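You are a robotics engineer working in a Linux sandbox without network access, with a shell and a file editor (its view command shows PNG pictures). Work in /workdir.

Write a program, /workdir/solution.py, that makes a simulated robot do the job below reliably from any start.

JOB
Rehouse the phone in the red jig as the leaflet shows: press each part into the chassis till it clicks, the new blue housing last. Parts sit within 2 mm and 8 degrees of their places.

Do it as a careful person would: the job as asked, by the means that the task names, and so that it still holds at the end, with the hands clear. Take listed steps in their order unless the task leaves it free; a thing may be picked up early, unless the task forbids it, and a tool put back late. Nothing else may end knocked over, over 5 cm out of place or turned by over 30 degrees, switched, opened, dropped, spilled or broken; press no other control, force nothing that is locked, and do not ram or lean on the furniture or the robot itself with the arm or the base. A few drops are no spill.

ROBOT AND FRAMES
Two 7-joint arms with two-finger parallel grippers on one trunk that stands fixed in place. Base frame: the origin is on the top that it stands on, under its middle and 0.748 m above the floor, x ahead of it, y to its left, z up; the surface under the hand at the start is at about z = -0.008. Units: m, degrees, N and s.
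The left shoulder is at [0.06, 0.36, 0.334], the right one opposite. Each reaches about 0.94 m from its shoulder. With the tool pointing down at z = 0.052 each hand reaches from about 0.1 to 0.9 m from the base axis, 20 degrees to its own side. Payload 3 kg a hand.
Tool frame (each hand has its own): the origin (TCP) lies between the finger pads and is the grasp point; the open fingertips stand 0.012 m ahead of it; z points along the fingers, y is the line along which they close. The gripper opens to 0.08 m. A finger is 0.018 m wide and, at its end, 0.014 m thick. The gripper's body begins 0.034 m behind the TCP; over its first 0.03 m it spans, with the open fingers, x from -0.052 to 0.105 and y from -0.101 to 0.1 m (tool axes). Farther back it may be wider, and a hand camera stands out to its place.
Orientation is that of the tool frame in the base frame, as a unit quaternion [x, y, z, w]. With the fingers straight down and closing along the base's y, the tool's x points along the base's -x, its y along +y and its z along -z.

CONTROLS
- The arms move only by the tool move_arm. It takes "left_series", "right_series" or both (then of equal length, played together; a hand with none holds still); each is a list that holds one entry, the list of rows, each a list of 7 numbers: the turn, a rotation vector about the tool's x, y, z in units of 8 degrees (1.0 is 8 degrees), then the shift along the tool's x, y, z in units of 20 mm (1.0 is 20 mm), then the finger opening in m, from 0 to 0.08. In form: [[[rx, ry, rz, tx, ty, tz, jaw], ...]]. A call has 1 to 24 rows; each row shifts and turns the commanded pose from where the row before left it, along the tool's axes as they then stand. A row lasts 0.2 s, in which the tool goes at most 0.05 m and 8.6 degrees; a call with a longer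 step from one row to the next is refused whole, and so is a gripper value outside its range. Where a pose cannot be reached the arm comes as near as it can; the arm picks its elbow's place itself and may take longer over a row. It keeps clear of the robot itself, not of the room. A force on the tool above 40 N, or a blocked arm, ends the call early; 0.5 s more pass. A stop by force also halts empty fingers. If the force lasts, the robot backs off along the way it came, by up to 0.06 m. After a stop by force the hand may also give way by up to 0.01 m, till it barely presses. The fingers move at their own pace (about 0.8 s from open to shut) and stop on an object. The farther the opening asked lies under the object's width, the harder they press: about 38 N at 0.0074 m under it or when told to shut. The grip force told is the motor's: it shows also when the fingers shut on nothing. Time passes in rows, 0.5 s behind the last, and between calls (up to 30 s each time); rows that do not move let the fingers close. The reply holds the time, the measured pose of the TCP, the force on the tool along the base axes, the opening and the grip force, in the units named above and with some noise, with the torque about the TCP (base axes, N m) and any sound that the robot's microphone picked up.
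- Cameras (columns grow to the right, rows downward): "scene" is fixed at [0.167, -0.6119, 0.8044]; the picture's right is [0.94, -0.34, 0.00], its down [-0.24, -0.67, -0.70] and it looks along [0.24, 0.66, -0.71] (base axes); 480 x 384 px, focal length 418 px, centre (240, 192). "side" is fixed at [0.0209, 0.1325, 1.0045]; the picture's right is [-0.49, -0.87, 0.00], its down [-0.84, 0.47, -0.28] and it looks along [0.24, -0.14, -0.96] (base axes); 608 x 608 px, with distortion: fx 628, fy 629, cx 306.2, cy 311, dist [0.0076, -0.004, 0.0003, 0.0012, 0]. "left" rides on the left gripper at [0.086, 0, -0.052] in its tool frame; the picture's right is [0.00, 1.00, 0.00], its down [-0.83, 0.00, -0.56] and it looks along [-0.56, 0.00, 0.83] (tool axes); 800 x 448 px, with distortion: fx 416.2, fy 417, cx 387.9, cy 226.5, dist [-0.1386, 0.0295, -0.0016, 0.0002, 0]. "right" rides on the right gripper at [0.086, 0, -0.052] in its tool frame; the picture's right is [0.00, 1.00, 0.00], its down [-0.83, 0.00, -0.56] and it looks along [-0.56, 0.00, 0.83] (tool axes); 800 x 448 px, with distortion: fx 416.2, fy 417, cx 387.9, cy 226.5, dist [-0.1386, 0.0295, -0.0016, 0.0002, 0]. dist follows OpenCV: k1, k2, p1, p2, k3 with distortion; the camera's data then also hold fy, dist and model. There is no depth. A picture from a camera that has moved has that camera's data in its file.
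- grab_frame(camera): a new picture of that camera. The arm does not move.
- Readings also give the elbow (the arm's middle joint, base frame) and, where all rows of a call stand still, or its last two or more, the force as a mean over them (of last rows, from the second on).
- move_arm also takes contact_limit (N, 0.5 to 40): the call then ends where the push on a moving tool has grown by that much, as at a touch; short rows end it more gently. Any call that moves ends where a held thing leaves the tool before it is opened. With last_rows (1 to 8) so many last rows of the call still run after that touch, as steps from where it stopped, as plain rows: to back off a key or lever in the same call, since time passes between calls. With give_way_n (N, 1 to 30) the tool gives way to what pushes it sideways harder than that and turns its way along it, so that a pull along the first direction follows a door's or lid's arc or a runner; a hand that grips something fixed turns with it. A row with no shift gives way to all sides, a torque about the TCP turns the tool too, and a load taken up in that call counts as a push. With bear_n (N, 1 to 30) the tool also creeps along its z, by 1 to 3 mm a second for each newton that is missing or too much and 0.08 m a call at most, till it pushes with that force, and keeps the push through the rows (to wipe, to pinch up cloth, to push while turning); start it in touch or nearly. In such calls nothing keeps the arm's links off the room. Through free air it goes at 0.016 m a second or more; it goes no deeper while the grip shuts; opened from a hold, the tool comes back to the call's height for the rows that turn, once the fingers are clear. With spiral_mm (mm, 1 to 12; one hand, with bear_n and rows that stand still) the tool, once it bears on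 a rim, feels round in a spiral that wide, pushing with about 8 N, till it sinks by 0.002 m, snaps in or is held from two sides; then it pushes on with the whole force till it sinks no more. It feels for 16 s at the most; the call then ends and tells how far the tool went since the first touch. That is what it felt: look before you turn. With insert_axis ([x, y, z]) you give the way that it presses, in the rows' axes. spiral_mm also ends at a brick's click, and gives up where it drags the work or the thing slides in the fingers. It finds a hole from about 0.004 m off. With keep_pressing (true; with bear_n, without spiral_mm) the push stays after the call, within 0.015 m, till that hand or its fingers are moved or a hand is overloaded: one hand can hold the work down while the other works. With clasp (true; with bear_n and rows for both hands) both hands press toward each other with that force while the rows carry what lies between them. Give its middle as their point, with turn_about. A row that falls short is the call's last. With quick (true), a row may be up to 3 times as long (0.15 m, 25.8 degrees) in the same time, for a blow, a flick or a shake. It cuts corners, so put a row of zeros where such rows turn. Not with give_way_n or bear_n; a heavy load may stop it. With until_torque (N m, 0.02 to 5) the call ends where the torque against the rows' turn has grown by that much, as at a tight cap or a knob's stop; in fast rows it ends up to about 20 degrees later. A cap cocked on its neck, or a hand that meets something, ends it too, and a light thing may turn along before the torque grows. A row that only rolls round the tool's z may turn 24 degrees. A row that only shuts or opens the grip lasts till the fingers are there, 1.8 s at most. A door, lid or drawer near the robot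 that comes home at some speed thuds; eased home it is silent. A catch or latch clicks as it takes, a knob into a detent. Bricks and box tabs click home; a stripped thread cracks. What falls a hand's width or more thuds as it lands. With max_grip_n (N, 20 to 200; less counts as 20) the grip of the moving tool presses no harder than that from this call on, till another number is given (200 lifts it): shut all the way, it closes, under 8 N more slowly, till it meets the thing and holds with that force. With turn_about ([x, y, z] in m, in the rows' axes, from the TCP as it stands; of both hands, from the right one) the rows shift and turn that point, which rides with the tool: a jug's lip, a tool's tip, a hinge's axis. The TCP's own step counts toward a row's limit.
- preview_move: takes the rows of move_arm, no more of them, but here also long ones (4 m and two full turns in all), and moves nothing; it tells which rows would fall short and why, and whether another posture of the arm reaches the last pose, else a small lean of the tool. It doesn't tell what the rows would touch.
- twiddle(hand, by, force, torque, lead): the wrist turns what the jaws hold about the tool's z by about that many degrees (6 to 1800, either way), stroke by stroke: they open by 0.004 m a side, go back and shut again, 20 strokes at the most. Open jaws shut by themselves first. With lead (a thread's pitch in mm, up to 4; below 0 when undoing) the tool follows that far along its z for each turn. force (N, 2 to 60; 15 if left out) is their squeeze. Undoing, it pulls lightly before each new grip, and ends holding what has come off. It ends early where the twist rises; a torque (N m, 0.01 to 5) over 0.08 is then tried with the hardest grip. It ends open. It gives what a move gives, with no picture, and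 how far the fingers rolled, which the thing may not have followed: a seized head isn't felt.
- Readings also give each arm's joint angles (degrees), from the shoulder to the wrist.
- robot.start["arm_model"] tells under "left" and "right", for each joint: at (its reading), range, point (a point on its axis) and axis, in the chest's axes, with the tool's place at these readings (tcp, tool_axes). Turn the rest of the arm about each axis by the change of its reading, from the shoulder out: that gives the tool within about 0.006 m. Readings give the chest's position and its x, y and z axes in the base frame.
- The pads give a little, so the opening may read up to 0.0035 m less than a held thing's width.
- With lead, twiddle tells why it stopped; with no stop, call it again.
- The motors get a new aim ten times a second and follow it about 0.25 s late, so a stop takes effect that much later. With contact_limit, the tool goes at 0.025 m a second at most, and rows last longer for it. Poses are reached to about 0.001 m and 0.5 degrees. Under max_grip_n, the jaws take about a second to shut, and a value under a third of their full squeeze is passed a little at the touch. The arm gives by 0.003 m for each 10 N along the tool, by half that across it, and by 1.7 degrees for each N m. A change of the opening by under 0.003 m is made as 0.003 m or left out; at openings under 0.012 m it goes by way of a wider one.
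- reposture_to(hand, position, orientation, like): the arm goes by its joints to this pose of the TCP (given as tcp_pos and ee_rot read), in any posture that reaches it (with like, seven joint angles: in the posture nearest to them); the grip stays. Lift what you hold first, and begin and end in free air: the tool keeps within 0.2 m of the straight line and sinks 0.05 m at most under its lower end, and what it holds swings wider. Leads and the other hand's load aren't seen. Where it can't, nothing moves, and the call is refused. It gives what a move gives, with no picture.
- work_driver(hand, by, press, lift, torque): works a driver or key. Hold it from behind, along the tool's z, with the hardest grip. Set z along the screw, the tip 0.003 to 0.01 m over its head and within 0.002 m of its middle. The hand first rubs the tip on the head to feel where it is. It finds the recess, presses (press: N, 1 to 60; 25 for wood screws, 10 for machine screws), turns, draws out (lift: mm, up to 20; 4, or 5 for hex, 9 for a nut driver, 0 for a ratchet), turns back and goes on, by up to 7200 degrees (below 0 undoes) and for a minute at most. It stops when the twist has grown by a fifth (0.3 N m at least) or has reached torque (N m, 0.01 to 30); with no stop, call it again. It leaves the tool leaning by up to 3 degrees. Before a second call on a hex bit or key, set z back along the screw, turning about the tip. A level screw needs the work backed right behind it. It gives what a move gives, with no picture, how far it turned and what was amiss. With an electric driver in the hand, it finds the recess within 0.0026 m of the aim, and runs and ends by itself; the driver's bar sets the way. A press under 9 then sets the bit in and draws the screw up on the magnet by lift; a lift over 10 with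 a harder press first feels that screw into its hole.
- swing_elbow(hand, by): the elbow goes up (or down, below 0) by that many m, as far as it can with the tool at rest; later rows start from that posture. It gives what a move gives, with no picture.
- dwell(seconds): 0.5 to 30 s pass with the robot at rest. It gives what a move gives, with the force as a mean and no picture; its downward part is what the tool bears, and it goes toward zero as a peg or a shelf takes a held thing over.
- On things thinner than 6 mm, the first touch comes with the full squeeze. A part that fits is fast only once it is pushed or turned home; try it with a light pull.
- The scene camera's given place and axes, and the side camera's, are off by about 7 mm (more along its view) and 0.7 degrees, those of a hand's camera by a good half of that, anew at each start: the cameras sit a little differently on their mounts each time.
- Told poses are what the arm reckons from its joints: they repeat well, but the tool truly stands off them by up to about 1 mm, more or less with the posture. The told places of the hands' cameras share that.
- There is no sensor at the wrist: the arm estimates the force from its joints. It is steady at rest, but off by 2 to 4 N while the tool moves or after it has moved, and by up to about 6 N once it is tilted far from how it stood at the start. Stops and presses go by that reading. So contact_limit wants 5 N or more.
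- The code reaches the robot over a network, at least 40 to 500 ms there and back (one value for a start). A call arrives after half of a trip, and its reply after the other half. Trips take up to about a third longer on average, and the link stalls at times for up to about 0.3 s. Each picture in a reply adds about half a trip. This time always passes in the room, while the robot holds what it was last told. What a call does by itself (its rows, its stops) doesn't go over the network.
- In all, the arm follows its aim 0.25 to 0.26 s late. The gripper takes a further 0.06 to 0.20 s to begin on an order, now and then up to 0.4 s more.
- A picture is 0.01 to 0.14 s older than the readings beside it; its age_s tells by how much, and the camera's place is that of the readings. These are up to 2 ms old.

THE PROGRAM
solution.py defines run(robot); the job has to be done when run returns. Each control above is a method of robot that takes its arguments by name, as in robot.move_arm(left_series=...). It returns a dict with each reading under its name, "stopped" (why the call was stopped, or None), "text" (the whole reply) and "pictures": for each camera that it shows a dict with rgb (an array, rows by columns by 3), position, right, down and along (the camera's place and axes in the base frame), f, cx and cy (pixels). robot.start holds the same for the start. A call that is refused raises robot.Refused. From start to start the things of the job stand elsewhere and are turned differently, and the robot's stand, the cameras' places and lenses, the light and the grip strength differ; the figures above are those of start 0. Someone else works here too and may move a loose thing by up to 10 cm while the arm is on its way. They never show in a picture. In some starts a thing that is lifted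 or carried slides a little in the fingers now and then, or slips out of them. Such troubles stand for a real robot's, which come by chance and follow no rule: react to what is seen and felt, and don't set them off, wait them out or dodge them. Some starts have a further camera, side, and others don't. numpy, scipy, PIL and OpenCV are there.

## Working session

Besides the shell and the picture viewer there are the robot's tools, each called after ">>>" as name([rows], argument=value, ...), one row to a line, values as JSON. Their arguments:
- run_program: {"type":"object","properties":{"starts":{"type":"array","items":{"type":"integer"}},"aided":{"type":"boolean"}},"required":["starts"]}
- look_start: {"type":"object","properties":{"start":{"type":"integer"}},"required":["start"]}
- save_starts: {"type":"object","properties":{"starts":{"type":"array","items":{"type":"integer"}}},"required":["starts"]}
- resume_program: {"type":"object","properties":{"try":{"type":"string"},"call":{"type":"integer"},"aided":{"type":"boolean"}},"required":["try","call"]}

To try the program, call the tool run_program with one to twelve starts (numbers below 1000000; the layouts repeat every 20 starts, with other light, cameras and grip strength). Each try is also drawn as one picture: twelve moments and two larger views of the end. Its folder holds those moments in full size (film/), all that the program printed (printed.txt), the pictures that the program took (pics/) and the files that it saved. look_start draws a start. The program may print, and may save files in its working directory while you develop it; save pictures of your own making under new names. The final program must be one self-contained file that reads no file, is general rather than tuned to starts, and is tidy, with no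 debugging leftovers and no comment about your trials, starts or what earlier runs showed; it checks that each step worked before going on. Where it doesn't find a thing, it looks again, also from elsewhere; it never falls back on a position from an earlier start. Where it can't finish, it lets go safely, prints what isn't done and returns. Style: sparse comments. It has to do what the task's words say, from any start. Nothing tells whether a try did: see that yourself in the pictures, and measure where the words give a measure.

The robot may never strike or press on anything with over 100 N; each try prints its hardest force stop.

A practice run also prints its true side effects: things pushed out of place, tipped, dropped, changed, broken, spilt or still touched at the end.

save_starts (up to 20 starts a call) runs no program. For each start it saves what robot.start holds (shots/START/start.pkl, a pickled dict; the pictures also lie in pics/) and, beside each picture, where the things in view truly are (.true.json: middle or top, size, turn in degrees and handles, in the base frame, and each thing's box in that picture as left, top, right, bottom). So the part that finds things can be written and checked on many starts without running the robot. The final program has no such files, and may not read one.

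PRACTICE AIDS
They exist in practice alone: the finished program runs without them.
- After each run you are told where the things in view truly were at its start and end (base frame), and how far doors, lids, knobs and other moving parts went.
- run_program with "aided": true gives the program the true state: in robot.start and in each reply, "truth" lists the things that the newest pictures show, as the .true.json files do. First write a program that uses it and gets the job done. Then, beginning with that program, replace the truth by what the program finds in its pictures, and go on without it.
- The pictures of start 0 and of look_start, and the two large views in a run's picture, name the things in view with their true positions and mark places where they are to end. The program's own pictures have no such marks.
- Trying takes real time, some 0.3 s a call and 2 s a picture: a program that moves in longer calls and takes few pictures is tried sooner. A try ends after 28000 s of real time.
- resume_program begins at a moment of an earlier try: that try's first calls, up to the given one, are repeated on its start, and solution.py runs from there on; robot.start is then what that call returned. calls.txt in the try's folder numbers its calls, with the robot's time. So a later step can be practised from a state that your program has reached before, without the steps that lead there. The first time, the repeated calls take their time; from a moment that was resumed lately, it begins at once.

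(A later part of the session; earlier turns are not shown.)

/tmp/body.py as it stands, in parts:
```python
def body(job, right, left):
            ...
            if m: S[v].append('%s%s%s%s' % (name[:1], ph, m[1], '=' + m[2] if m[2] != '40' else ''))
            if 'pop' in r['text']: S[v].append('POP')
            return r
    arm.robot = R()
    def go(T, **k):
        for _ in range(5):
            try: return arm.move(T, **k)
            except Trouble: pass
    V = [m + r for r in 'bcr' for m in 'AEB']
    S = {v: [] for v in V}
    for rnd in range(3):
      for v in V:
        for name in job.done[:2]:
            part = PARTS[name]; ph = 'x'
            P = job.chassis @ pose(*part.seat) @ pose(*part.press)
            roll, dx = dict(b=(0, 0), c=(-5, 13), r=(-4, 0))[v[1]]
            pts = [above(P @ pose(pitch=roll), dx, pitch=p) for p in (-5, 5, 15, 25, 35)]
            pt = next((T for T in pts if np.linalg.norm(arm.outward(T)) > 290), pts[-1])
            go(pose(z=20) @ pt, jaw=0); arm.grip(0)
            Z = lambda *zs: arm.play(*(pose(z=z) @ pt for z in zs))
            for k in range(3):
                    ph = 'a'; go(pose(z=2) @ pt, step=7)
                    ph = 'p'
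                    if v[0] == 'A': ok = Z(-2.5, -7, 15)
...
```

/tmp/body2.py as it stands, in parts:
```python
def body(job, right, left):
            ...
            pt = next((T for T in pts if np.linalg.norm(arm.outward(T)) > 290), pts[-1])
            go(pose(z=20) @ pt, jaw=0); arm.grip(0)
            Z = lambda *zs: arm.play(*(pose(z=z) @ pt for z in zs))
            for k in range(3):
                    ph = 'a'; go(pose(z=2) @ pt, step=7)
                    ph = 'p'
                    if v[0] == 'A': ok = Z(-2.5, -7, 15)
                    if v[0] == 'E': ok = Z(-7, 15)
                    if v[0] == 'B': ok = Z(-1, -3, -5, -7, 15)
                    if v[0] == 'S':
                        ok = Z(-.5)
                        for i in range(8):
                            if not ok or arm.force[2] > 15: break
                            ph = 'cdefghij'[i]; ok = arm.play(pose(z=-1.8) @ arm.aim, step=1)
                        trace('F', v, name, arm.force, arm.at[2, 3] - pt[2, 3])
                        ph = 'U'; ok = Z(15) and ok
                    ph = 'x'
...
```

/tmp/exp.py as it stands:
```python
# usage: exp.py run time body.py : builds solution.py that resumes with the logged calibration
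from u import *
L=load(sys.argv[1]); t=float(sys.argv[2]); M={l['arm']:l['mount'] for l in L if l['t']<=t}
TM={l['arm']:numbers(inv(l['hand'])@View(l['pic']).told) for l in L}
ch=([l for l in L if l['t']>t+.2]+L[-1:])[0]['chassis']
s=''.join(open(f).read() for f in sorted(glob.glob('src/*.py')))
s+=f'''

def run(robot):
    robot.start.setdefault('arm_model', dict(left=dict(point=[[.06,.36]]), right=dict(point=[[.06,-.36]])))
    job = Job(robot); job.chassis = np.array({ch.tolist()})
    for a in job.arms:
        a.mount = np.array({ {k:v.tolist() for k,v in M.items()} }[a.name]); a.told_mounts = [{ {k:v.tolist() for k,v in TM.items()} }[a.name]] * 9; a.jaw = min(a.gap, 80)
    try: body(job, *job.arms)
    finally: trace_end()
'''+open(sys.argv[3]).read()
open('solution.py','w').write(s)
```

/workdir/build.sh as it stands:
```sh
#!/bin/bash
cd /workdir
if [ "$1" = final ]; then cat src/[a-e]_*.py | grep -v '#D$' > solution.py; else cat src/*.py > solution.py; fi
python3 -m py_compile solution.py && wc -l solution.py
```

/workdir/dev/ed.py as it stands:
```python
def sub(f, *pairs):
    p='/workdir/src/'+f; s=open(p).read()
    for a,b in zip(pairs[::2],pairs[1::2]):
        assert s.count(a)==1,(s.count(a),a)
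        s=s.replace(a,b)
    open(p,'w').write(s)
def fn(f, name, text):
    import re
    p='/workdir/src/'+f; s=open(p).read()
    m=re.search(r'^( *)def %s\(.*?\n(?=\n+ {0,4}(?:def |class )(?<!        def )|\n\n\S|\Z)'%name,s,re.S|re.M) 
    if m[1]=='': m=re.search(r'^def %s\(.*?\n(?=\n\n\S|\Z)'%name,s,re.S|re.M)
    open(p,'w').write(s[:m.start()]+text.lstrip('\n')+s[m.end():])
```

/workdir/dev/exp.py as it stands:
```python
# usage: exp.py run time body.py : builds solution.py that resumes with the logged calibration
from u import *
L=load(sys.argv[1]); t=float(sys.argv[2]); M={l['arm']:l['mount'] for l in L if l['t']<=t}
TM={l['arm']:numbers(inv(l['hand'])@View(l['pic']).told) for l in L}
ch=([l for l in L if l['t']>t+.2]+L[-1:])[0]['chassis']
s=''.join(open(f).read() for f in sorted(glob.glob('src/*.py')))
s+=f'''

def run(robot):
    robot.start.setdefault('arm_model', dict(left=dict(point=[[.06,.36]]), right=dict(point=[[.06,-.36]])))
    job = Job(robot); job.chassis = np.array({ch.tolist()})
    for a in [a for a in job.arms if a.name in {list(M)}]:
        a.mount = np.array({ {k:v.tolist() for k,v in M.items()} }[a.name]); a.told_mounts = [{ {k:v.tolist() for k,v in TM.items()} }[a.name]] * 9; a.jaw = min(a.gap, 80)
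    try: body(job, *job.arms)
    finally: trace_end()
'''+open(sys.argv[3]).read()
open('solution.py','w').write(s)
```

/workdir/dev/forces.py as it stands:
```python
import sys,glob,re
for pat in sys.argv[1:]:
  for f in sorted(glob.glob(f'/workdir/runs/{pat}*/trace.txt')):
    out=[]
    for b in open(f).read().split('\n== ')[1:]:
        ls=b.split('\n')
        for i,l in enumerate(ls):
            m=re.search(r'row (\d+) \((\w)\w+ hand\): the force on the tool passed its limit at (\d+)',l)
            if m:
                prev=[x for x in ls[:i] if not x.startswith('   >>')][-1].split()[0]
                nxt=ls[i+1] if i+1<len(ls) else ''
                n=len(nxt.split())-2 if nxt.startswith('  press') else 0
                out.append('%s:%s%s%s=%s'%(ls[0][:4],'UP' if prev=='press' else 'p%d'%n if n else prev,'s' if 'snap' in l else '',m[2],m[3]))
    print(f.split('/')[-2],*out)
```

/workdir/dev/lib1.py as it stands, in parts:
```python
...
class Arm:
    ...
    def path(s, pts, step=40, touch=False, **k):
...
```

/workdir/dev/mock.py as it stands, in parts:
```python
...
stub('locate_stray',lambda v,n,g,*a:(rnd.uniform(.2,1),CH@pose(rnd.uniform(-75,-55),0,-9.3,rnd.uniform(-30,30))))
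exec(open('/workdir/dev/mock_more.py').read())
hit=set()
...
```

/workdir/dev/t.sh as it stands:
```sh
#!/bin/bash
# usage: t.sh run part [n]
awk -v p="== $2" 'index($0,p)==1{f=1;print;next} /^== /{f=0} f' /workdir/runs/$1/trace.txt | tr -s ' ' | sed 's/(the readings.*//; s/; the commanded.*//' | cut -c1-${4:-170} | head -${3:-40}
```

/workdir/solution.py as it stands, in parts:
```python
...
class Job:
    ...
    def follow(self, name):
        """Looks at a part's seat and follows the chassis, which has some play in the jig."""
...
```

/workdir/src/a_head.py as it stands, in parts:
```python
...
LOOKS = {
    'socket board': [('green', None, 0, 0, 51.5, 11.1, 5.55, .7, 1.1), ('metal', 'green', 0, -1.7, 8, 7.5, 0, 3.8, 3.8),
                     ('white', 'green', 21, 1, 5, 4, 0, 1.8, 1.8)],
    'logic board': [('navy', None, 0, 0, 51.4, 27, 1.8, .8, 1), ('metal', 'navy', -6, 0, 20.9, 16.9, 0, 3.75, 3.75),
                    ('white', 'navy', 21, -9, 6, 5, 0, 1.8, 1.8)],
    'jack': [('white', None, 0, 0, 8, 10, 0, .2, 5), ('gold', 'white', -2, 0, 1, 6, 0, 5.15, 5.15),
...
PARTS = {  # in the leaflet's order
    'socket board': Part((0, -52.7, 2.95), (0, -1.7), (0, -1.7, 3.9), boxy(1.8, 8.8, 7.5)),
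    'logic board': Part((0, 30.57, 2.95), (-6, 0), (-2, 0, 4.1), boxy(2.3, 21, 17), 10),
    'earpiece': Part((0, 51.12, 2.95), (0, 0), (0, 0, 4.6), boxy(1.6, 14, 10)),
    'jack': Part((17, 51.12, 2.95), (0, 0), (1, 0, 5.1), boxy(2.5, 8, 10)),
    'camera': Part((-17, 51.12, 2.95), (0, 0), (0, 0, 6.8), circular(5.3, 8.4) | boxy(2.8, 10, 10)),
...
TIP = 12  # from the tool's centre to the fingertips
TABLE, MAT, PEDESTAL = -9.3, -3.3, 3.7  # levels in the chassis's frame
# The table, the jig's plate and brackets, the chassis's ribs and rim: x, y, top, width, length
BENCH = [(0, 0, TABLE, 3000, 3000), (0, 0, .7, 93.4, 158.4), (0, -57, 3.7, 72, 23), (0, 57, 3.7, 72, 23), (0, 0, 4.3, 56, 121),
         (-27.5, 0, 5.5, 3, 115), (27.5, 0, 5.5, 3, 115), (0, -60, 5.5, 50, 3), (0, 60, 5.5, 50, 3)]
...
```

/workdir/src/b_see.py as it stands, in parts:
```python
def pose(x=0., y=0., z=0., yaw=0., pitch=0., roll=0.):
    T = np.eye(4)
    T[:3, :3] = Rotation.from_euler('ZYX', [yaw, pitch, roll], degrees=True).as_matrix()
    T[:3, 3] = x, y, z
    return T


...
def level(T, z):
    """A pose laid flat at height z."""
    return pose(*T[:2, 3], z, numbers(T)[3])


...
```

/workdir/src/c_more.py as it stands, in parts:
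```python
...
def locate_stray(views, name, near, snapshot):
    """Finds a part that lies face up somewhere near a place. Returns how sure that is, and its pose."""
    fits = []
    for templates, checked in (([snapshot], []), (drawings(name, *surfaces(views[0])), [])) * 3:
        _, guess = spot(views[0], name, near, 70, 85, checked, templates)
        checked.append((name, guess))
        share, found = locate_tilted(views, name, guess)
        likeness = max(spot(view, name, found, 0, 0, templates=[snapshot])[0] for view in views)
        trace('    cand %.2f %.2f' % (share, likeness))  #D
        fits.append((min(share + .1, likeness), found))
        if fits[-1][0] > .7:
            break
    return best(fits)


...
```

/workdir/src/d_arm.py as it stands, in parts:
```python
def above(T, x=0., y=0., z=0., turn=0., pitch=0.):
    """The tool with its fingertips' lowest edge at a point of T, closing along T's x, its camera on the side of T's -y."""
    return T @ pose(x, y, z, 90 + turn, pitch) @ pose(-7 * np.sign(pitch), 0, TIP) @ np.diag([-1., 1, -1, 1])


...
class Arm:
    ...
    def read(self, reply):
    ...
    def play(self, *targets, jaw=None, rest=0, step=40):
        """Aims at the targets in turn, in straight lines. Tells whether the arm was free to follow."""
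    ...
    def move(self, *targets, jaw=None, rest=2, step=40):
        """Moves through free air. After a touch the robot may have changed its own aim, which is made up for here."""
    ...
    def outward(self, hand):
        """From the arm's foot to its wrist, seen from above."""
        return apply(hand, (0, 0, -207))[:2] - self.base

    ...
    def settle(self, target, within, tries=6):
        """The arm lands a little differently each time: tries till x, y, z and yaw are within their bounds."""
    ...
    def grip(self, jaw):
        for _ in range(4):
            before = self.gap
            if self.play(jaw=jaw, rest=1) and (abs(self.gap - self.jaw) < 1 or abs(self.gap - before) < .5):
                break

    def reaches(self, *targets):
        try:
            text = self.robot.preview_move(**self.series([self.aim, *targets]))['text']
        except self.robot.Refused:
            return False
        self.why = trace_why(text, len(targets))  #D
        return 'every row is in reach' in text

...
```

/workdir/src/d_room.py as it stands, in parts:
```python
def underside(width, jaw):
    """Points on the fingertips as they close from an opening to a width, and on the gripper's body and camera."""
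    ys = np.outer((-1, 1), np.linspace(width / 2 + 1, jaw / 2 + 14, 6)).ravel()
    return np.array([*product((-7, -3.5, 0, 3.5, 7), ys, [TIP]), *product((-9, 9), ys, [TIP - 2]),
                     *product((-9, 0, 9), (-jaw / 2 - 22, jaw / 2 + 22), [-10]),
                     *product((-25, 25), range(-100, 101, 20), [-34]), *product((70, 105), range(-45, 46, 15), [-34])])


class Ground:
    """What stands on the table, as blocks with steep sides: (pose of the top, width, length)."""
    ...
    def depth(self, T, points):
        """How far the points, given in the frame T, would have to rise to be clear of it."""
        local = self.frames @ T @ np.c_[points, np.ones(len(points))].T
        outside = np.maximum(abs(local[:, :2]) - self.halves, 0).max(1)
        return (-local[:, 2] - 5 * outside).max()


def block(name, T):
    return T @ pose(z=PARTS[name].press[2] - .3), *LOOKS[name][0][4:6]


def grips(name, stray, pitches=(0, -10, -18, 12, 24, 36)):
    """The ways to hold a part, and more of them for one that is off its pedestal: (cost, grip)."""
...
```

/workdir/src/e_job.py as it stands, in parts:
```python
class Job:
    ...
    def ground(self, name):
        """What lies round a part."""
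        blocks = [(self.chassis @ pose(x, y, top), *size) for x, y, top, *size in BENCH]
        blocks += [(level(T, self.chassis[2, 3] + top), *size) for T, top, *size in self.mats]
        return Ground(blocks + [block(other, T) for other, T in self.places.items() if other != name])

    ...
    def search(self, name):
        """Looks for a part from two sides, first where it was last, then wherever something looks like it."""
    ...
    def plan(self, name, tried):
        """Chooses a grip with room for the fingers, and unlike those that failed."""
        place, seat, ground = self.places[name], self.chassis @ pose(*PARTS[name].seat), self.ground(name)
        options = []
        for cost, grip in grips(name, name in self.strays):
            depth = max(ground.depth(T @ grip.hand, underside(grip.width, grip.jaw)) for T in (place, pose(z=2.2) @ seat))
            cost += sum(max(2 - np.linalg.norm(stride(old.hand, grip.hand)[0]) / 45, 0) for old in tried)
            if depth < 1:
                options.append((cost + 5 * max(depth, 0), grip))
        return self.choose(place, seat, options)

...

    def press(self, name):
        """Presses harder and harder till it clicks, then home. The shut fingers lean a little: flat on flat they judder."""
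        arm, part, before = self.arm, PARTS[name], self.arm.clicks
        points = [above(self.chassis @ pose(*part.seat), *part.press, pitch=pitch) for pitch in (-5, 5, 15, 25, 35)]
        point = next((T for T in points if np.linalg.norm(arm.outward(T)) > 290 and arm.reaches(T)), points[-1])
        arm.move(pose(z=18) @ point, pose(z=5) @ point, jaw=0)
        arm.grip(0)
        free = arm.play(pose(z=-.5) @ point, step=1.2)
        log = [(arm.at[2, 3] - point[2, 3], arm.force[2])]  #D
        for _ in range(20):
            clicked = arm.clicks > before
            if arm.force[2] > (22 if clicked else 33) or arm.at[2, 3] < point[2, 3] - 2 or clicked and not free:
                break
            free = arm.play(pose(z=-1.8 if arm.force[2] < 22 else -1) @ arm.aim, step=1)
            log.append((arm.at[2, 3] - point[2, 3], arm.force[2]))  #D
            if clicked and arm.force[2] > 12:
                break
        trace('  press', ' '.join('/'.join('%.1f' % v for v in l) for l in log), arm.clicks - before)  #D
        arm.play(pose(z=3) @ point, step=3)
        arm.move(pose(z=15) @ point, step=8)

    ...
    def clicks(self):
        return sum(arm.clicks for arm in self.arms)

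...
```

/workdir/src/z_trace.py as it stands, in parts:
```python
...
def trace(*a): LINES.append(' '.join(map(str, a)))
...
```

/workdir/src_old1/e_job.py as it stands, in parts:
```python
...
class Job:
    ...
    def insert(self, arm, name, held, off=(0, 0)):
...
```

```bash
cd /workdir/dev && cat > /tmp/e4.py <<'EOF'
import sys; sys.path.insert(0,'/workdir/dev')
from ed import *
sub('c_more.py','fits.append((min(share + .1, likeness), found))','fits.append((np.clip(likeness, share - .15, share + .1), found))')
fn('e_job.py','press','''
    def press(self, name):
        """Presses harder and harder till it clicks. Short pushes with one fingertip's corner keep the hand from juddering."""
        arm, part, before = self.arm, PARTS[name], self.arm.clicks
        top = self.chassis @ pose(*part.seat) @ pose(*part.press, pitch=-8)
        points = [above(top, 13, pitch=pitch) for pitch in (-5, 5, 15, 25, 35)]
        point = next((T for T in points if np.linalg.norm(arm.outward(T)) > 290 and arm.reaches(T)), points[-1])
        arm.move(pose(z=18) @ point, jaw=0)
        arm.grip(0)
        for push in PUSHES:
            arm.move(pose(z=3.5) @ point, step=7)
            arm.settle(arm.aim, [.8, .8, 1, 1])
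            arm.play(*(pose(z=-depth) @ point for depth in push), pose(z=15) @ point)
            arm.move(pose(z=15) @ point, rest=1)
            if arm.clicks > before:
                break
        trace('  press', push, arm.clicks - before)  #D
''')
sub('a_head.py','''TABLE, MAT, PEDESTAL''','''PUSHES = (0, 3.5), (1, 5.5), (2, 7.5), (2, 6, 9), (2, 6, 9, 9, 9)  # the depths aimed at; the arm gives 1 mm for each 3.3 N
TABLE, MAT, PEDESTAL''', '(-2, 0, 4.1)','(1, 0, 4.1)', '(1, 0, 5.1)','(0, 0, 5.1)')
EOF
python3 /tmp/e4.py; cat > /tmp/t.py <<'EOF'
from u import *
exec(open('/workdir/src/d_arm.py').read()); exec(open('/workdir/src/d_room.py').read())
ch=pose(268,-23,5.2,-96); place=pose(155,-232,8.9,-127); n='housing'
blocks=[(ch@pose(x,y,top),*s) for x,y,top,*s in BENCH]+[(level(place,5.2+MAT),170,185),(level(place,5.2+PEDESTAL+7),*np.multiply(LOOKS[n][0][4:6],.7))]
blocks+=[block(o,ch@pose(*PARTS[o].seat)) for o in PARTS if o!=n]
G=Ground(blocks); seat=ch@pose(*PARTS[n].seat)
for c,g in grips(n,False):
    if abs(g.turn)<30 and g.skew>=0: print(g.turn,'%.0f'%np.degrees(np.arcsin(g.hand[2,0])),round(g.hand[1,3]),[round(G.depth(T@g.hand,underside(g.width,g.jaw)),1) for T in (place,pose(z=2.2)@seat)],end=' | ')
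EOF
PYTHONPATH=. python3 /tmp/t.py | sed 's/np.float64//g'; grep -n -A32 "def plan\|def choose" ../src_old3/e_job.py | cut -d- -f2- | grep -v '#D' | cut -c1-170 | head -50
```

```text
145:    def choose(self, name, tried):
        """Calls the arm for the best grip that is in reach."""
        if self.arm:
            self.stand_by()
            self.arm.raise_elbow()
        for cost, arm, grip in sorted(self.options(name, tried), key=lambda option: option[0]):
            way = []
            if arm is not self.arm:
                self.call(None)
                way = arm.swing(self.over_jig(arm, z=320))
            start, end = self.places[name] @ grip.hand, self.chassis @ pose(*PARTS[name].seat) @ grip.hand
            way += [self.over_jig(arm, turn) for turn in (grip.turn / 2, grip.turn)]
            if arm.reaches(*way, start @ HIGH_VIEW, start @ LOW_VIEW, start, end):
                self.call(arm)
                return grip
        raise Lost('it is out of reach')

    def sight(self, name, grip):
        """Measures a lying part from high and from low, and leaves the hand over it."""
        arm, place = self.arm, self.places[name]
        self.follow(name)
        self.stand_by(grip.turn)
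        arm.move(place @ grip.hand @ HIGH_VIEW, jaw=grip.span + 16, rest=3)
        high = arm.look()
        ground = np.median(high.plan(place, np.add(LOOKS[name][0][4:6], 5), 1)[0], (0, 1))
        score, found = spot(high, name, place, 25, 15, {}, [COLOURS['teal'], ground])
        fits = [locate([high], EDGES[name], guess, [1, 1, .01, 4], (6, 4, 2.5, 1.5)) for guess in (found, place)]
        place, share = max(fits, key=lambda f: f[1][0])Traceback (most recent call last):
  File "/tmp/t.py", line 1, in <module>
    from u import *
  File "/workdir/dev/u.py", line 2, in <module>
    exec(''.join(open(f).read() for f in sorted(glob.glob('/workdir/src/[a-c]_*.py'))))
    ~~~~^^^^^^^^^^^^^^^^^^^^^^^^^^^^^^^^^^^^^^^^^^^^^^^^^^^^^^^^^^^^^^^^^^^^^^^^^^^^^^^
  File "<string>", line 8, in <module>
ModuleNotFoundError: No module named 'cv2'
```

```bash
cd /workdir/dev && cp /tmp/t.py t1.py && python3 t1.py | sed 's/np.float64//g'; grep -A22 "def options" ../src_old3/e_job.py | cut -c1-170
```

```text
0 0 0 [(-10.0), (-7.5)] | 22 0 0 [(-10.0), (0.5)] | 0 0 45 [(-10.0), (-4.5)] | 22 0 45 [(-10.0), (0.5)] | 0 -10 5 [(-10.0), (-7.5)] | 22 -10 4 [(-7.3), (1.8)] | 0 -10 50 [(-10.0), (-5.1)] | 22 -10 49 [(-7.5), (-0.2)] | 0 -18 3 [(-10.0), (-7.4)] | 22 -18 3 [(-5.5), (2.9)] | 0 -18 48 [(-10.0), (-5.5)] | 22 -18 48 [(-5.5), (1.8)] | 0 12 -4 [(-10.0), (-7.5)] | 22 12 -4 [(-7.0), (1.7)] | 0 12 41 [(-10.0), (-6.0)] | 22 12 41 [(-7.0), (2.1)] | 0 24 -2 [(-10.0), (-7.4)] | 22 24 -1 [(-4.0), (3.4)] | 0 24 43 [(-10.0), (-5.5)] | 22 24 44 [(-4.0), (3.7)] | 0 36 1 [(-10.0), (-7.4)] | 22 36 1 [(-1.0), (6.4)] | 0 36 46 [(-10.0), (-4.9)] | 22 36 46 [(-1.0), (6.4)] |     def options(self, name, tried):
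        """The ways to take a part from its place to its seat: (cost, arm, grip)."""
        part = PARTS[name]
        ends = self.places[name], self.chassis @ pose(*part.seat)
        askew = numbers(inv(ends[1]) @ ends[0])[3]
        arms = [arm for arm in self.arms if np.linalg.norm(arm.outward(self.over_jig(arm))) < 700]
        for turn, pitch, slide, skew in product(part.jaws, (0, -10, -18, 12, 24, 36), {0, part.slide}, {0, part.skew, -part.skew}):
            height, width = part.jaws[turn]
            hand = above(pose(y=slide), *part.grip, height - (abs(pitch) / 4 if skew else 0), turn + skew, pitch)
            grip = Grip(hand, turn + skew, skew, width, width + abs(skew) * .55)
            hands = [T @ grip.hand for T in ends]
            cost = sum(map(self.crowding, hands)) + abs(turn) / 60 + abs(turn + askew) / 80 + abs(pitch) / 8
            cost += (slide > 0) + (turn % 90 > 0) + abs(skew) / 3
            cost += sum(max(2 - np.linalg.norm(stride(old.hand, grip.hand)[0]) / 45, 0) for old in tried)
            for arm in arms:
                near, far = sorted(np.linalg.norm(arm.outward(hand)) for hand in hands)
                if near > 230 and far < 760:
                    yield cost + max(330 - near, 0) / 15 + .5 * (arm is not self.arm), arm, grip

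    def choose(self, name, tried):
        """Calls the arm for the best grip that is in reach."""
        if self.arm:
            self.stand_by()
```

```bash
cd /workdir/dev && cat > /tmp/e5.py <<'EOF'
import sys; sys.path.insert(0,'/workdir/dev')
from ed import *
sub('e_job.py','''            depth = max(ground.depth(T @ grip.hand, underside(grip.width, grip.jaw)) for T in (place, pose(z=2.2) @ seat))
''','''            stops = [place] if grip.skew else [place, pose(z=2.2) @ seat]
            depth = max(ground.depth(T @ grip.hand, underside(grip.width, grip.jaw)) for T in stops)
''','[:300]','[:500]')
EOF
python3 /tmp/e5.py; cd ..; ./build.sh; python3 dev/mock.py 1 2>&1 | grep -v "not run" | tail -5 | cut -c1-200
```

```text
1107 solution.py
The phone is rehoused.
Stopped (the earpiece is nowhere to be seen face up). Not in place: earpiece, jack, camera, motor, loudspeaker, link strip, battery, shield, housing
```

>>> run_program(starts=[74,79,62,61])

```text
start 74: the program ran to its end; ended at 753 s after 646 calls; force stops 1, the hardest at 40 N; side effects: none; picture: runs/047_start74/film.png
truly, at the start (base frame, m): blue logic board middle [0.265, -0.194, 0.01], turned -128.0 degrees; green socket board middle [0.183, 0.176, 0.011], turned -98.0 degrees; square camera middle [0.295, 0.182, 0.012], turned -100.0 degrees; gold earpiece middle [0.287, 0.133, 0.011], turned -102.0 degrees; white headphone jack middle [0.278, 0.083, 0.011], turned -97.0 degrees; round vibration motor middle [0.241, 0.191, 0.01], turned -99.0 degrees; long loudspeaker middle [0.233, 0.142, 0.011], turned -101.0 degrees; orange link strip middle [0.196, 0.094, 0.01], turned -103.0 degrees; black board shield middle [0.216, -0.159, 0.011], turned -123.0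 degrees; small phone battery middle [0.159, -0.12, 0.011], turned -125.0 degrees; new blue housing middle [0.155, -0.232, 0.013], turned -127.0 degrees; phone leaflet middle [0.506, -0.034, 0.128], turned -108.0 degrees; blue charging board middle [0.384, 0.275, 0.038], turned -96.0 degrees; white sleeve middle [0.43, 0.407, 0.025], turned -96.0 degrees; power bank leaflet middle [0.617, 0.559, 0.128], turned -96.0 degrees; silver torch lens middle [0.327, 0.283, 0.013], turned -96.0 degrees
truly, at the end (base frame, m): blue logic board middle [0.298, -0.025, 0.01], turned -96.0 degrees; green socket board middle [0.216, -0.016, 0.01], turned -96.0 degrees; square camera middle [0.32, -0.01, 0.012], turned -96.0 degrees; gold earpiece middle [0.319, -0.027, 0.01], turned -96.0 degrees; white headphone jack middle [0.317, -0.044, 0.011], turned -96.0 degrees; round vibration motor middle [0.23, 0.003, 0.01], turned -95.0 degrees; long loudspeaker middle [0.228, -0.018, 0.01], turned -96.0 degrees; orange link strip middle [0.251, -0.041, 0.01], turned -96.0 degrees; black board shield middle [0.298, -0.025, 0.011], turned -96.0 degrees; small phone battery middle [0.26, -0.015, 0.011], turned -96.0 degrees; new blue housing middle [0.268, -0.022, 0.012], turned -96.0 degrees; white sleeve middle [0.43, 0.407, 0.025], turned -96.0 degrees; blue charging board middle [0.384, 0.275, 0.038], turned -96.0 degrees; black top panel middle [0.341, 0.416, 0.0], turned -96.0 degrees; power bank base middle [0.359, 0.586, 0.022], turned -96.0 degrees; power bank leaflet middle [0.617, 0.559, 0.128], turned -96.0 degrees
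The phone is rehoused.

start 79: the program ran to its end; ended at 565 s after 425 calls; force stops 0; side effects: none; picture: runs/047_start79/film.png
truly, at the start (base frame, m): blue logic board middle [0.301, -0.561, 0.007], turned -106.0 degrees; green socket board middle [0.164, -0.221, 0.007], turned -88.0 degrees; square camera middle [0.274, -0.196, 0.009], turned -90.0 degrees; gold earpiece middle [0.274, -0.246, 0.008], turned -92.0 degrees; white headphone jack middle [0.274, -0.296, 0.008], turned -87.0 degrees; long loudspeaker middle [0.219, -0.246, 0.008], turned -91.0 degrees; orange link strip middle [0.192, -0.3, 0.007], turned -93.0 degrees; black board shield middle [0.243, -0.548, 0.008], turned -101.0 degrees; small phone battery middle [0.176, -0.532, 0.008], turned -103.0 degrees; new blue housing middle [0.214, -0.637, 0.01], turned -105.0 degrees; phone leaflet middle [0.533, -0.522, 0.125], turned -83.0 degrees; stripped phone chassis middle [0.306, -0.401, 0.005], turned -86.0 degrees; power bank leaflet middle [0.543, 0.234, 0.125], turned -86.0 degrees; blue charging board middle [0.366, -0.087, 0.035], turned -86.0 degrees; white sleeve middle [0.387, 0.05, 0.022], turned -86.0 degrees; large parts mat middle [0.224, -0.593, 0.003], turned -103.0 degrees
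truly, at the end (base frame, m): blue logic board middle [0.337, -0.399, 0.007], turned -86.0 degrees; green socket board middle [0.254, -0.405, 0.007], turned -86.0 degrees; square camera middle [0.356, -0.381, 0.008], turned -85.0 degrees; gold earpiece middle [0.357, -0.398, 0.007], turned -85.0 degrees; white headphone jack middle [0.359, -0.415, 0.007], turned -87.0 degrees; long loudspeaker middle [0.267, -0.405, 0.007], turned -86.0 degrees; orange link strip middle [0.293, -0.424, 0.007], turned -86.0 degrees; black board shield middle [0.337, -0.399, 0.008], turned -85.0 degrees; small phone battery middle [0.297, -0.396, 0.008], turned -86.0 degrees; new blue housing middle [0.307, -0.401, 0.009], turned -86.0 degrees; green cell middle [0.338, 0.346, 0.033], turned -117.0 degrees; green cell middle [0.335, 0.395, 0.033], turned 55.0 degrees; green cell middle [0.289, 0.342, 0.033], turned -164.0 degrees; green cell middle [0.286, 0.391, 0.033], turned 8.0 degrees; power bank leaflet middle [0.543, 0.234, 0.125], turned -86.0 degrees; green cell middle [0.241, 0.338, 0.033], turned 149.0 degrees
The phone is rehoused.

start 62: the program ran to its end; ended at 926 s after 814 calls; force stops 1, the hardest at 40 N; side effects: none; picture: runs/047_start62/film.png
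truly, at the start (base frame, m): blue logic board middle [0.306, -0.059, 0.005], turned -80.0 degrees; green socket board middle [0.167, 0.231, 0.005], turned -90.0 degrees; square camera middle [0.277, 0.252, 0.007], turned -92.0 degrees; gold earpiece middle [0.276, 0.202, 0.006], turned -94.0 degrees; white headphone jack middle [0.274, 0.152, 0.006], turned -89.0 degrees; round vibration motor middle [0.222, 0.254, 0.005], turned -91.0 degrees; long loudspeaker middle [0.221, 0.204, 0.006], turned -93.0 degrees; orange link strip middle [0.191, 0.151, 0.005], turned -95.0 degrees; black board shield middle [0.248, -0.073, 0.006], turned -75.0 degrees; small phone battery middle [0.18, -0.089, 0.006], turned -77.0 degrees; new blue housing middle [0.262, -0.166, 0.008], turned -79.0 degrees; blue charging board middle [0.352, 0.367, 0.033], turned -88.0 degrees; phone leaflet middle [0.537, 0.08, 0.123], turned -71.0 degrees; white sleeve middle [0.379, 0.504, 0.02], turned -88.0 degrees; silver torch lens middle [0.294, 0.367, 0.008], turned -88.0 degrees; power bank leaflet middle [0.542, 0.681, 0.123], turned -88.0 degrees
truly, at the end (base frame, m): blue logic board middle [0.309, 0.058, 0.005], turned -88.0 degrees; green socket board middle [0.226, 0.055, 0.005], turned -88.0 degrees; square camera middle [0.329, 0.075, 0.006], turned -87.0 degrees; gold earpiece middle [0.33, 0.058, 0.005], turned -89.0 degrees; white headphone jack middle [0.33, 0.041, 0.005], turned -88.0 degrees; long loudspeaker middle [0.239, 0.055, 0.005], turned -88.0 degrees; orange link strip middle [0.264, 0.035, 0.005], turned -88.0 degrees; black board shield middle [0.309, 0.058, 0.006], turned -88.0 degrees; small phone battery middle [0.269, 0.062, 0.006], turned -88.0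 degrees; new blue housing middle [0.279, 0.057, 0.007], turned -88.0 degrees; white sleeve middle [0.379, 0.504, 0.02], turned -88.0 degrees; blue charging board middle [0.352, 0.367, 0.033], turned -88.0 degrees; black top panel middle [0.289, 0.501, -0.005], turned -88.0 degrees; silver torch lens middle [0.294, 0.367, 0.008], turned -88.0 degrees; blue port bung middle [0.253, 0.389, 0.008], turned -88.0 degrees; power bank leaflet middle [0.542, 0.681, 0.123], turned -88.0 degrees
The phone is rehoused.

start 61: the program ran to its end; ended at 857 s after 723 calls; force stops 1, the hardest at 40 N; side effects: none; picture: runs/047_start61/film.png
truly, at the start (base frame, m): blue logic board middle [0.287, -0.114, 0.005], turned -66.0 degrees; green socket board middle [0.304, 0.208, 0.005], turned -99.0 degrees; square camera middle [0.417, 0.211, 0.007], turned -101.0 degrees; gold earpiece middle [0.407, 0.162, 0.006], turned -103.0 degrees; white headphone jack middle [0.397, 0.113, 0.006], turned -98.0 degrees; round vibration motor middle [0.363, 0.222, 0.005], turned -100.0 degrees; long loudspeaker middle [0.353, 0.172, 0.006], turned -102.0 degrees; orange link strip middle [0.315, 0.125, 0.005], turned -104.0 degrees; black board shield middle [0.233, -0.141, 0.006], turned -61.0 degrees; small phone battery middle [0.172, -0.171, 0.006], turned -63.0 degrees; new blue housing middle [0.268, -0.228, 0.007], turned -65.0 degrees; phone leaflet middle [0.592, 0.02, 0.123], turned -86.0 degrees; blue charging board middle [0.349, 0.328, 0.032], turned -85.0 degrees; small parts mat middle [0.353, 0.172, -0.003], turned -101.0 degrees; silver torch lens middle [0.291, 0.324, 0.008], turned -85.0 degrees; white sleeve middle [0.369, 0.466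, 0.02], turned -85.0 degrees
truly, at the end (base frame, m): blue logic board middle [0.325, 0.016, 0.005], turned -85.0 degrees; green socket board middle [0.242, 0.009, 0.005], turned -85.0 degrees; square camera middle [0.344, 0.035, 0.006], turned -83.0 degrees; gold earpiece middle [0.345, 0.018, 0.005], turned -85.0 degrees; white headphone jack middle [0.347, 0.001, 0.005], turned -85.0 degrees; round vibration motor middle [0.253, 0.03, 0.005], turned -90.0 degrees; long loudspeaker middle [0.254, 0.01, 0.005], turned -85.0 degrees; orange link strip middle [0.281, -0.009, 0.005], turned -85.0 degrees; black board shield middle [0.325, 0.016, 0.006], turned -85.0 degrees; small phone battery middle [0.285, 0.018, 0.006], turned -85.0 degrees; new blue housing middle [0.294, 0.013, 0.007], turned -85.0 degrees; white sleeve middle [0.369, 0.466, 0.02], turned -85.0 degrees; blue charging board middle [0.349, 0.328, 0.032], turned -85.0 degrees; black top panel middle [0.279, 0.458, -0.005], turned -85.0 degrees; silver torch lens middle [0.291, 0.324, 0.008], turned -85.0 degrees; blue port bung middle [0.25, 0.343, 0.008], turned -85.0 degrees
The phone is rehoused.
```

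```bash
cd /workdir && python3 dev/forces.py 047; cat > dev/pp.py <<'EOF'
import sys,glob,re
for f in sorted(glob.glob(f'/workdir/runs/{sys.argv[1]}*/trace.txt')):
    o=[]
    for b in open(f).read().split('\n== ')[1:]:
        e=[]
        for l in b.split('\n'):
            if l.startswith('  press'): w=l.split(); e.append(w[-2].strip(')(')+'+'*(len(w)-4)+('' if w[-1]=='1' else '!'))
            if 'TROUBLE' in l: e.append('<'+re.sub(r'TROUBLE | [\d.]+$|the |it is ','',l)[:22]+'>')
            if 'pop' in l: e.append('POP')
            if 'limit at' in l: e.append('F'+re.search(r'limit at (\d+)',l)[1])
        o.append(b[:3]+' '+','.join(e))
    print(f.split('/')[-2][9:],'; '.join(o))
EOF
python3 dev/pp.py 047; for s in 61 62; do grep "  press" runs/037_start$s/trace.txt | sed 's/  press//; s/-\?[0-9.]*\///g' | tr '\n' ';'; echo; done
```

```text
047_start61 jack:settler=40
047_start62 shie:p3sl=40
047_start74 jack:settlesr=40
047_start79
61 soc 3.5; log 9+; ear 3.5; jac F40,9+++!,9+++!,9+++!,<it did not click>,9+++!,9+++!,9+++!,<it did not click>,9+++!,9+++; cam 3.5; mot 3.5; lou 3.5; lin 5.5; bat 3.5; shi <left arm was stopped>,9+; hou 9+++
62 soc 3.5; log 9+++; ear 5.5; jac 9+++!,9+++!,9+++!,<it did not click>,9+++!,9+++!,9+++!,<it did not click>,9+++!,9+++!,9+++!,<it did not click>,7.5; cam 5.5; mot 5.5; lou 5.5; lin 9+; bat 5.5; shi F40,9+; hou 9+
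74 soc 5.5; log <left arm was stopped>,9+; ear 5.5; jac 9+++!,9+++!,F40,9+; cam 5.5; mot 3.5; lou 5.5; lin 7.5; bat 5.5; shi 9+++; hou 9+++!,9+
79 soc 5.5; log 7.5; ear 3.5; jac 5.5; cam 3.5; mot 9+; lou 3.5; lin 5.5; bat 3.5; shi 7.5; hou 5.5
 6.5 12.2 13.8 18.9 1; 4.5 10.8 12.7 16.3 21.0 1; 5.5 10.2 12.9 17.1 22.6 1; 5.6 10.6 16.4 18.7 24.1 26.7 29.4 32.2 4.2 1; 5.4 2.0 1; 7.9 14.0 19.8 24.7 25.4 27.8 30.1 32.9 35.7 0; 11.4 14.4 19.7 24.3 27.4 27.3 30.1 32.0 34.9 0; 8.0 14.1 19.6 22.0 24.2 27.2 29.5 32.1 35.8 0; 5.5 8.8 14.8 1; 5.6 10.1 14.5 17.5 1; 3.3 7.3 12.8 1; 3.3 8.8 13.7 14.3 19.3 1; 7.7 13.4 19.2 21.3 2.6 1;
 6.7 8.6 13.5 1; 4.5 9.1 14.2 16.7 20.3 25.5 1; 3.7 6.6 8.2 13.4 1; 3.2 5.7 10.0 15.7 18.4 22.0 24.1 1; 2.8 6.7 9.8 13.2 17.9 1; 2.5 5.9 9.3 14.7 1; 4.4 7.2 0.0 1; 3.5 8.3 10.3 13.7 1; 8.7 14.0 20.5 1; 7.2 11.1 16.0 21.4 1; 10.4 17.1 20.9 23.6 1;
```

```bash
cd /workdir && dev/t.sh 047_start62 jack 200 150 | grep -v "settle\|late\|RESYNC\|chassis" | head -50; dev/t.sh 047_start74 jack 200 150 | grep -v "late\|chassis" | head -40; dev/t.sh 047_start74 logic 200 200 | grep -B6 TROUBLE;  dev/t.sh 047_start61 shield 200 200 | grep -B6 TROUBLE
```

```text
== jack 189.8
 choose right 0 pitch 0 [0. 0. 2.5] 0.0 crowd 0.0 0.0 after 0 []
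 view 0.89 [-0.96 0.57 0. 2.73] 0.96
 sight [274.76 152.75 3.58 -89.02] 0.97 z over jig 3.51
 grip gap 7.0 [ 0.4 0.5 -1.3] [-0.05 0.54 0.18]
 held [-0.46 -0.14 -0.18 0.06] 1.0
 down [-0.52 0.3 2.68 0.03 0.11 0.12] [ 0.7 0.1 -2.1]
 inspect [-0.17 0.23 0. -0.7 ] 0.95
 press (2, 6, 9, 9, 9) 0
 inspect [ 0.19 -0.18 0. -0.24] 0.87
 press (2, 6, 9, 9, 9) 0
 inspect [-0.11 -0.21 0. 0.05] 0.87
 press (2, 6, 9, 9, 9) 0
TROUBLE it did not click 301.4
 choose right 0 pitch 0 [0. 0. 2.5] 0.0 crowd 0.0 0.0 after 0 []
 cand 0.95 0.84
 search 0.84 [17. 51.06 4.46 -0.23 0. 0. ]
 choose right 90 pitch 0 [0. 0. 2.5] 2.6 crowd 0.0 0.0 after 0 []
 view 0.94 [-0.01 -0.44 0. 0.63] 1.0
 sight [330.72 41.54 4.58 -87.52] 1.0 z over jig 4.44
 grip gap 9.0 [-0.3 0.7 -2.4] [-0.24 -0.29 0.18]
 held [ 0.16 0. -0.22 0.44] 0.97
 down [-0.79 0.12 2.18 0.07 0.05 -0.2 ] [-2.7 0.4 -2.1]
 inspect [ 0.08 0.27 0. -0.19] 0.88
 press (2, 6, 9, 9, 9) 0
 inspect [-0.13 -0.02 0. 0.09] 0.95
 press (2, 6, 9, 9, 9) 0
 inspect [-0.1 -0.12 0. 0. ] 0.97
 press (2, 6, 9, 9, 9) 0
TROUBLE it did not click 419.1
 choose right 0 pitch 0 [0. 0. 2.5] 0.0 crowd 0.0 0.0 after 0 []
 cand 0.96 0.83
 search 0.83 [16.77 50.6 4.63 -0.07 0. 0. ]
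 choose right 0 pitch 0 [0. 0. 2.5] 2.1 crowd 0.0 0.0 after 0 []
 view 0.82 [-0.09 0.3 0. 0.42] 0.98
 sight [331.3 41.97 4.39 -87.32] 0.97 z over jig 4.23
 grip gap 7.0 [ 0.9 -1.6 3. ] [-0.11 0.33 -0.41]
 held [-0.14 0.09 0.12 -0.08] 1.0
 down [ 0.86 0.21 2.3 0.25 -0.06 -0. ] [-0.2 0.2 -1.4]
 inspect [ 0.4 -0.01 0. -0.19] 0.81
 press (2, 6, 9, 9, 9) 0
 inspect [ 0.36 -0.08 -0. -0.23] 0.85
 press (2, 6, 9, 9, 9) 0
 inspect [0.44 0.06 0. 0.16] 0.85
 press (2, 6, 9, 9, 9) 0
TROUBLE it did not click 527.7
 choose right 0 pitch 0 [0. 0. 2.5] 0.0 crowd 0.0 0.0 after 0 []
 cand 0.96 0.90
 search 0.9 [17.29 50.8 4.05 0.32 0. 0. ]
 choose right -90 pitch 0 [0. 0. 2.5] 3.0 crowd 0.0 0.0 after 0 []
== jack 241.2
 choose right 0 pitch 0 [0. 0. 2.5] 0.1 crowd 0.0 0.0 after 0 []
 view 0.87 [ 0.5 -0.06 -0. -6.23] 0.96
 sight [278.36 83.58 8.59 -96.66] 0.96 z over jig 3.63
 settle 0 [ 0.08 0.35 0.11 0.12 0.02 -0.34]
 grip gap 7.0 [ 1.1 -0.1 0.8] [-0.07 -0.28 -0.11]
 held [0.25 0.12 0.14 0.02] 1.0
 settle 1 [ 0.28 -0.29 0.23 0.26 0.11 0.12]
 down [-0.24 0.69 2.53 0.26 0.12 0.11] [ 0.5 -1.8 3.7]
 inspect [ 0.08 0.63 0. -0.67] 0.97
 settle 0 [ 0.78 0.09 0.54 -0.11 0.13 -0.37]
 settle 1 [ 0.87 0.08 0.53 -0.11 0.13 -0.37]
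 settle 0 [ 0.05 0.11 0.2 -0.11 0.13 -0.37]
 settle 0 [ 0.19 0. 0.91 -0.11 0.13 -0.37]
 settle 1 [ 0.85 -0.13 0.46 -0.11 0.13 -0.37]
 press (2, 6, 9, 9, 9) 0
 inspect [0.47 0.08 0. 0.12] 0.83
 settle 1 [ 0.57 -0.45 0.23 -0.08 0.05 -0.35]
 settle 0 [ 0.52 -0.37 0.73 -0.08 0.05 -0.35]
 settle 0 [ 0.43 -0.18 0.61 -0.08 0.05 -0.35]
 settle 1 [ 0.17 -0.75 0.71 -0.08 0.05 -0.35]
 RESYNC (array([ 0.35, -0.05, 0.08]), array([-0.78, 0.27, -1.39])) [ 0.1 -2.2 0.7]
 settle 1 [ 0.11 -0.15 0.11 0.24 0.04 0.24]
 press (2, 6, 9, 9, 9) 0
 inspect [ 0.03 -0.17 0. -0.22] 0.94
 settle 0 [ 0.19 -0.03 0.08 0.05 -0.08 0.1 ]
 settle 0 [ 0.12 0.36 -0.07 0.05 -0.08 0.1 ]
 settle 0 [-0.2 0.03 0.21 0.05 -0.08 0.1 ]
 settle 0 [-0.32 -0.41 0.59 0.05 -0.08 0.1 ]
 >> 342.0 ['heard: snap', 'stopped in row 4 (right hand): the force on the tool passed its limit at 40 N 
 RESYNC (array([ 0.23, -0.06, -0.17]), array([0.36, 0.24, 1.86])) [ 0.7 -1.1 -0.8]
 press (2, 6, 9) 1
 chassis [ 0.1 -0.56 -0.01 -0.02] 0.93
 view 0.81 [-0. 0.06 -0. 1.98] 0.96
 sight [ 264.22 -193.89 8.43 -128.22] 0.96 z over jig 3.58
 settle 2 [-0.26 -0.3 0.27 -0.21 -0.04 0.11]
 grip gap 20.1 [-0.9 0.4 0.1] [ 0.61 0.89 -0.37]
 >> 126.0 ['stopped in row 6 (left hand): the held thing left the tool
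TROUBLE the left arm was stopped 126.0
 chassis [ 0.26 -0.46 -0.03 0.01] 0.92
 view 0.77 [-1.8 1.22 0. 2.27] 1.0
 sight [ 234.69 -140.74 3.42 -61.09] 0.99 z over jig 3.54
 settle 2 [ 0.1 -0.56 -0.22 0.17 0. 0. ]
 grip gap 50.8 [1.4 0.7 0.2] [-0.18 0.52 0.22]
 >> 719.2 ['stopped in row 5 (left hand): the held thing left the tool
TROUBLE the left arm was stopped 719.2
```

```bash
cd /workdir && cat > /tmp/body3.py <<'EOF'
def body(job, right, left):
    arm = job.arm = right; job.done = list(PARTS)[:2]
    def go(T, **k):
        for _ in range(5):
            try: return arm.move(T, **k)
            except Trouble: pass
    def probe(x, y, pitch, roll):
        P = job.chassis @ pose(*PARTS['logic board'].seat) @ pose(x, y, 4.1)
        pt = above(P @ pose(pitch=roll), 13, pitch=pitch)
        go(pose(z=8) @ pt, jaw=0); arm.grip(0); go(pose(z=2) @ pt); arm.settle(pose(z=2) @ pt, [.3, .3, 1, 1])
        ok = arm.play(pose(z=-1.5) @ pt, step=1.2)
        for i in range(8):
            if not ok or arm.force[2] > 5: break
            ok = arm.play(pose(z=-1) @ arm.aim, step=1)
        d = P[:3, :3].T @ (arm.at[:3, 3] - pt[:3, 3])
        print('%.1f,%.1f: %.1f/%.0f%s' % (x + d[0], y + d[1], d[2], arm.force[2], '' if ok else '!'), end=' | ')
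        arm.play(pose(z=8) @ pt); go(pose(z=8) @ pt)
    for pitch, roll in (-5, -8), (0, -8), (25, -8):
        job.follow('logic board'); print('\nX', pitch, roll)
        for x in -6, -2, 0, 1, 2, 3, 4, 5, 6: probe(x, 0, pitch, roll)
        job.follow('logic board'); print('\nY', pitch, roll)
        for y in 6, 7.5, 8.5, 9.5, 10.5, 12, 13.5, 15: probe(-2, y if pitch > 0 else -y, pitch, roll)
EOF
python3 dev/exp.py 037_start62 138.6 /tmp/body3.py && python3 -m py_compile solution.py
```

```text
(no output)
```

>>> resume_program(try="037_start62", call=103)

```text
start 62: the program ran to its end; ended at 671 s after 555 calls; force stops 0; side effects: none; picture: runs/048_start62/film.png
truly, at the start (base frame, m): blue logic board middle [0.306, -0.059, 0.005], turned -80.0 degrees; green socket board middle [0.167, 0.231, 0.005], turned -90.0 degrees; square camera middle [0.277, 0.252, 0.007], turned -92.0 degrees; gold earpiece middle [0.276, 0.202, 0.006], turned -94.0 degrees; white headphone jack middle [0.274, 0.152, 0.006], turned -89.0 degrees; round vibration motor middle [0.222, 0.254, 0.005], turned -91.0 degrees; long loudspeaker middle [0.221, 0.204, 0.006], turned -93.0 degrees; orange link strip middle [0.191, 0.151, 0.005], turned -95.0 degrees; black board shield middle [0.248, -0.073, 0.006], turned -75.0 degrees; small phone battery middle [0.18, -0.089, 0.006], turned -77.0 degrees; new blue housing middle [0.262, -0.166, 0.008], turned -79.0 degrees; blue charging board middle [0.352, 0.367, 0.033], turned -88.0 degrees; phone leaflet middle [0.537, 0.08, 0.123], turned -71.0 degrees; white sleeve middle [0.379, 0.504, 0.02], turned -88.0 degrees; silver torch lens middle [0.294, 0.367, 0.008], turned -88.0 degrees; power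 bank leaflet middle [0.542, 0.681, 0.123], turned -88.0 degrees
truly, at the end (base frame, m): blue logic board middle [0.31, 0.057, 0.005], turned -88.0 degrees; green socket board middle [0.227, 0.054, 0.005], turned -88.0 degrees; square camera middle [0.277, 0.252, 0.007], turned -92.0 degrees; gold earpiece middle [0.276, 0.202, 0.006], turned -94.0 degrees; white headphone jack middle [0.274, 0.152, 0.006], turned -89.0 degrees; round vibration motor middle [0.222, 0.254, 0.005], turned -91.0 degrees; long loudspeaker middle [0.221, 0.204, 0.006], turned -93.0 degrees; orange link strip middle [0.191, 0.151, 0.005], turned -95.0 degrees; black board shield middle [0.248, -0.073, 0.006], turned -75.0 degrees; small phone battery middle [0.18, -0.089, 0.006], turned -77.0 degrees; new blue housing middle [0.262, -0.166, 0.008], turned -79.0 degrees; stripped phone chassis middle [0.279, 0.056, 0.003], turned -88.0 degrees; small parts mat middle [0.221, 0.204, -0.003], turned -92.0 degrees; large parts mat middle [0.251, -0.121, 0.001], turned -77.0 degrees; phone leaflet middle [0.537, 0.08, 0.123], turned -71.0 degrees; blue port bung middle [0.254, 0.343, 0.008], turned -88.0 degrees

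X -5 -8
-6.3,-0.4: -1.1/6 | -2.2,-0.3: -1.1/7 | 0.1,0.1: -0.9/5 | 1.0,0.1: -1.0/6 | 1.5,0.2: -0.9/6 | 2.9,0.3: -0.9/6 | 3.4,0.5: -0.7/5 | 4.9,0.0: -2.8/6 | 6.0,0.6: -2.4/6 | 
Y -5 -8
-1.9,-5.9: -1.1/6 | -2.1,-7.2: -0.4/6 | -2.0,-8.1: -0.7/7 | -2.1,-9.4: -0.6/6 | -1.7,-10.5: -0.4/6 | -1.6,-12.3: -1.5/5 | -1.3,-13.9: -1.0/5 | -2.5,-14.9: -1.8/7 | 
X 0 -8
-6.7,0.4: -0.7/7 | -2.1,0.4: -0.8/5 | 0.0,0.5: -0.7/6 | 0.8,0.2: -0.8/6 | 2.2,0.3: -0.5/5 | 3.2,0.4: -0.6/6 | 4.1,1.0: -2.3/6 | 5.2,0.3: -2.3/6 | 6.1,0.3: -2.2/6 | 
Y 0 -8
-1.5,-5.4: -1.0/7 | -1.1,-7.5: -0.8/7 | -1.3,-8.2: -0.6/7 | -0.7,-9.2: -0.8/7 | -2.2,-10.1: -0.8/6 | -2.4,-11.9: -0.8/6 | -1.8,-13.1: -0.8/7 | -1.9,-14.9: -0.8/5 | 
X 25 -8
-5.6,0.3: -0.8/6 | -1.4,-0.0: -1.1/6 | 0.0,0.1: -0.8/6 | 0.8,0.8: -1.0/6 | 1.7,-0.1: -0.8/6 | 2.7,0.7: -0.9/5 | 4.3,0.8: -2.1/7 | 5.0,0.8: -2.0/8 | 6.5,0.4: -2.3/6 | 
Y 25 -8
-2.0,6.8: -1.3/8 | -2.4,7.9: -1.2/6 | -2.1,8.7: -1.3/6 | -1.7,9.2: -1.7/8 | -1.9,9.8: -1.6/6 | -1.4,11.6: -2.6/7 | -1.4,13.5: -2.4/6 | -1.2,14.3: -2.6/6 |
```

```bash
cd /workdir && python3 - <<'EOF'
s=open('/tmp/body.py').read()
s=s.replace("V = [m + r for r in 'bcr' for m in 'AEB']","V = [m + r for r in 'efghi' for m in 'AB']")
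s=s.replace("roll, dx = dict(b=(0, 0), c=(-5, 13), r=(-4, 0))[v[1]]","roll, dx, p0 = dict(e=(0, 7, 0), f=(-2, 7, 0), g=(-2, 7, -2), h=(-4, 7, 0), i=(0, 10, 0))[v[1]]").replace("(-5, 5, 15, 25, 35)","(p0, 5, 15, 25, 35)")
s=s.replace("Z(-1, -3, -5, -7, 15)","Z(-2.5, -7, -7, 15)")
open('/tmp/body2.py','w').write(s.replace('NDONE','2'))
EOF
python3 dev/exp.py 037_start62 138.6 /tmp/body2.py && python3 -m py_compile solution.py
```

```text
(no output)
```

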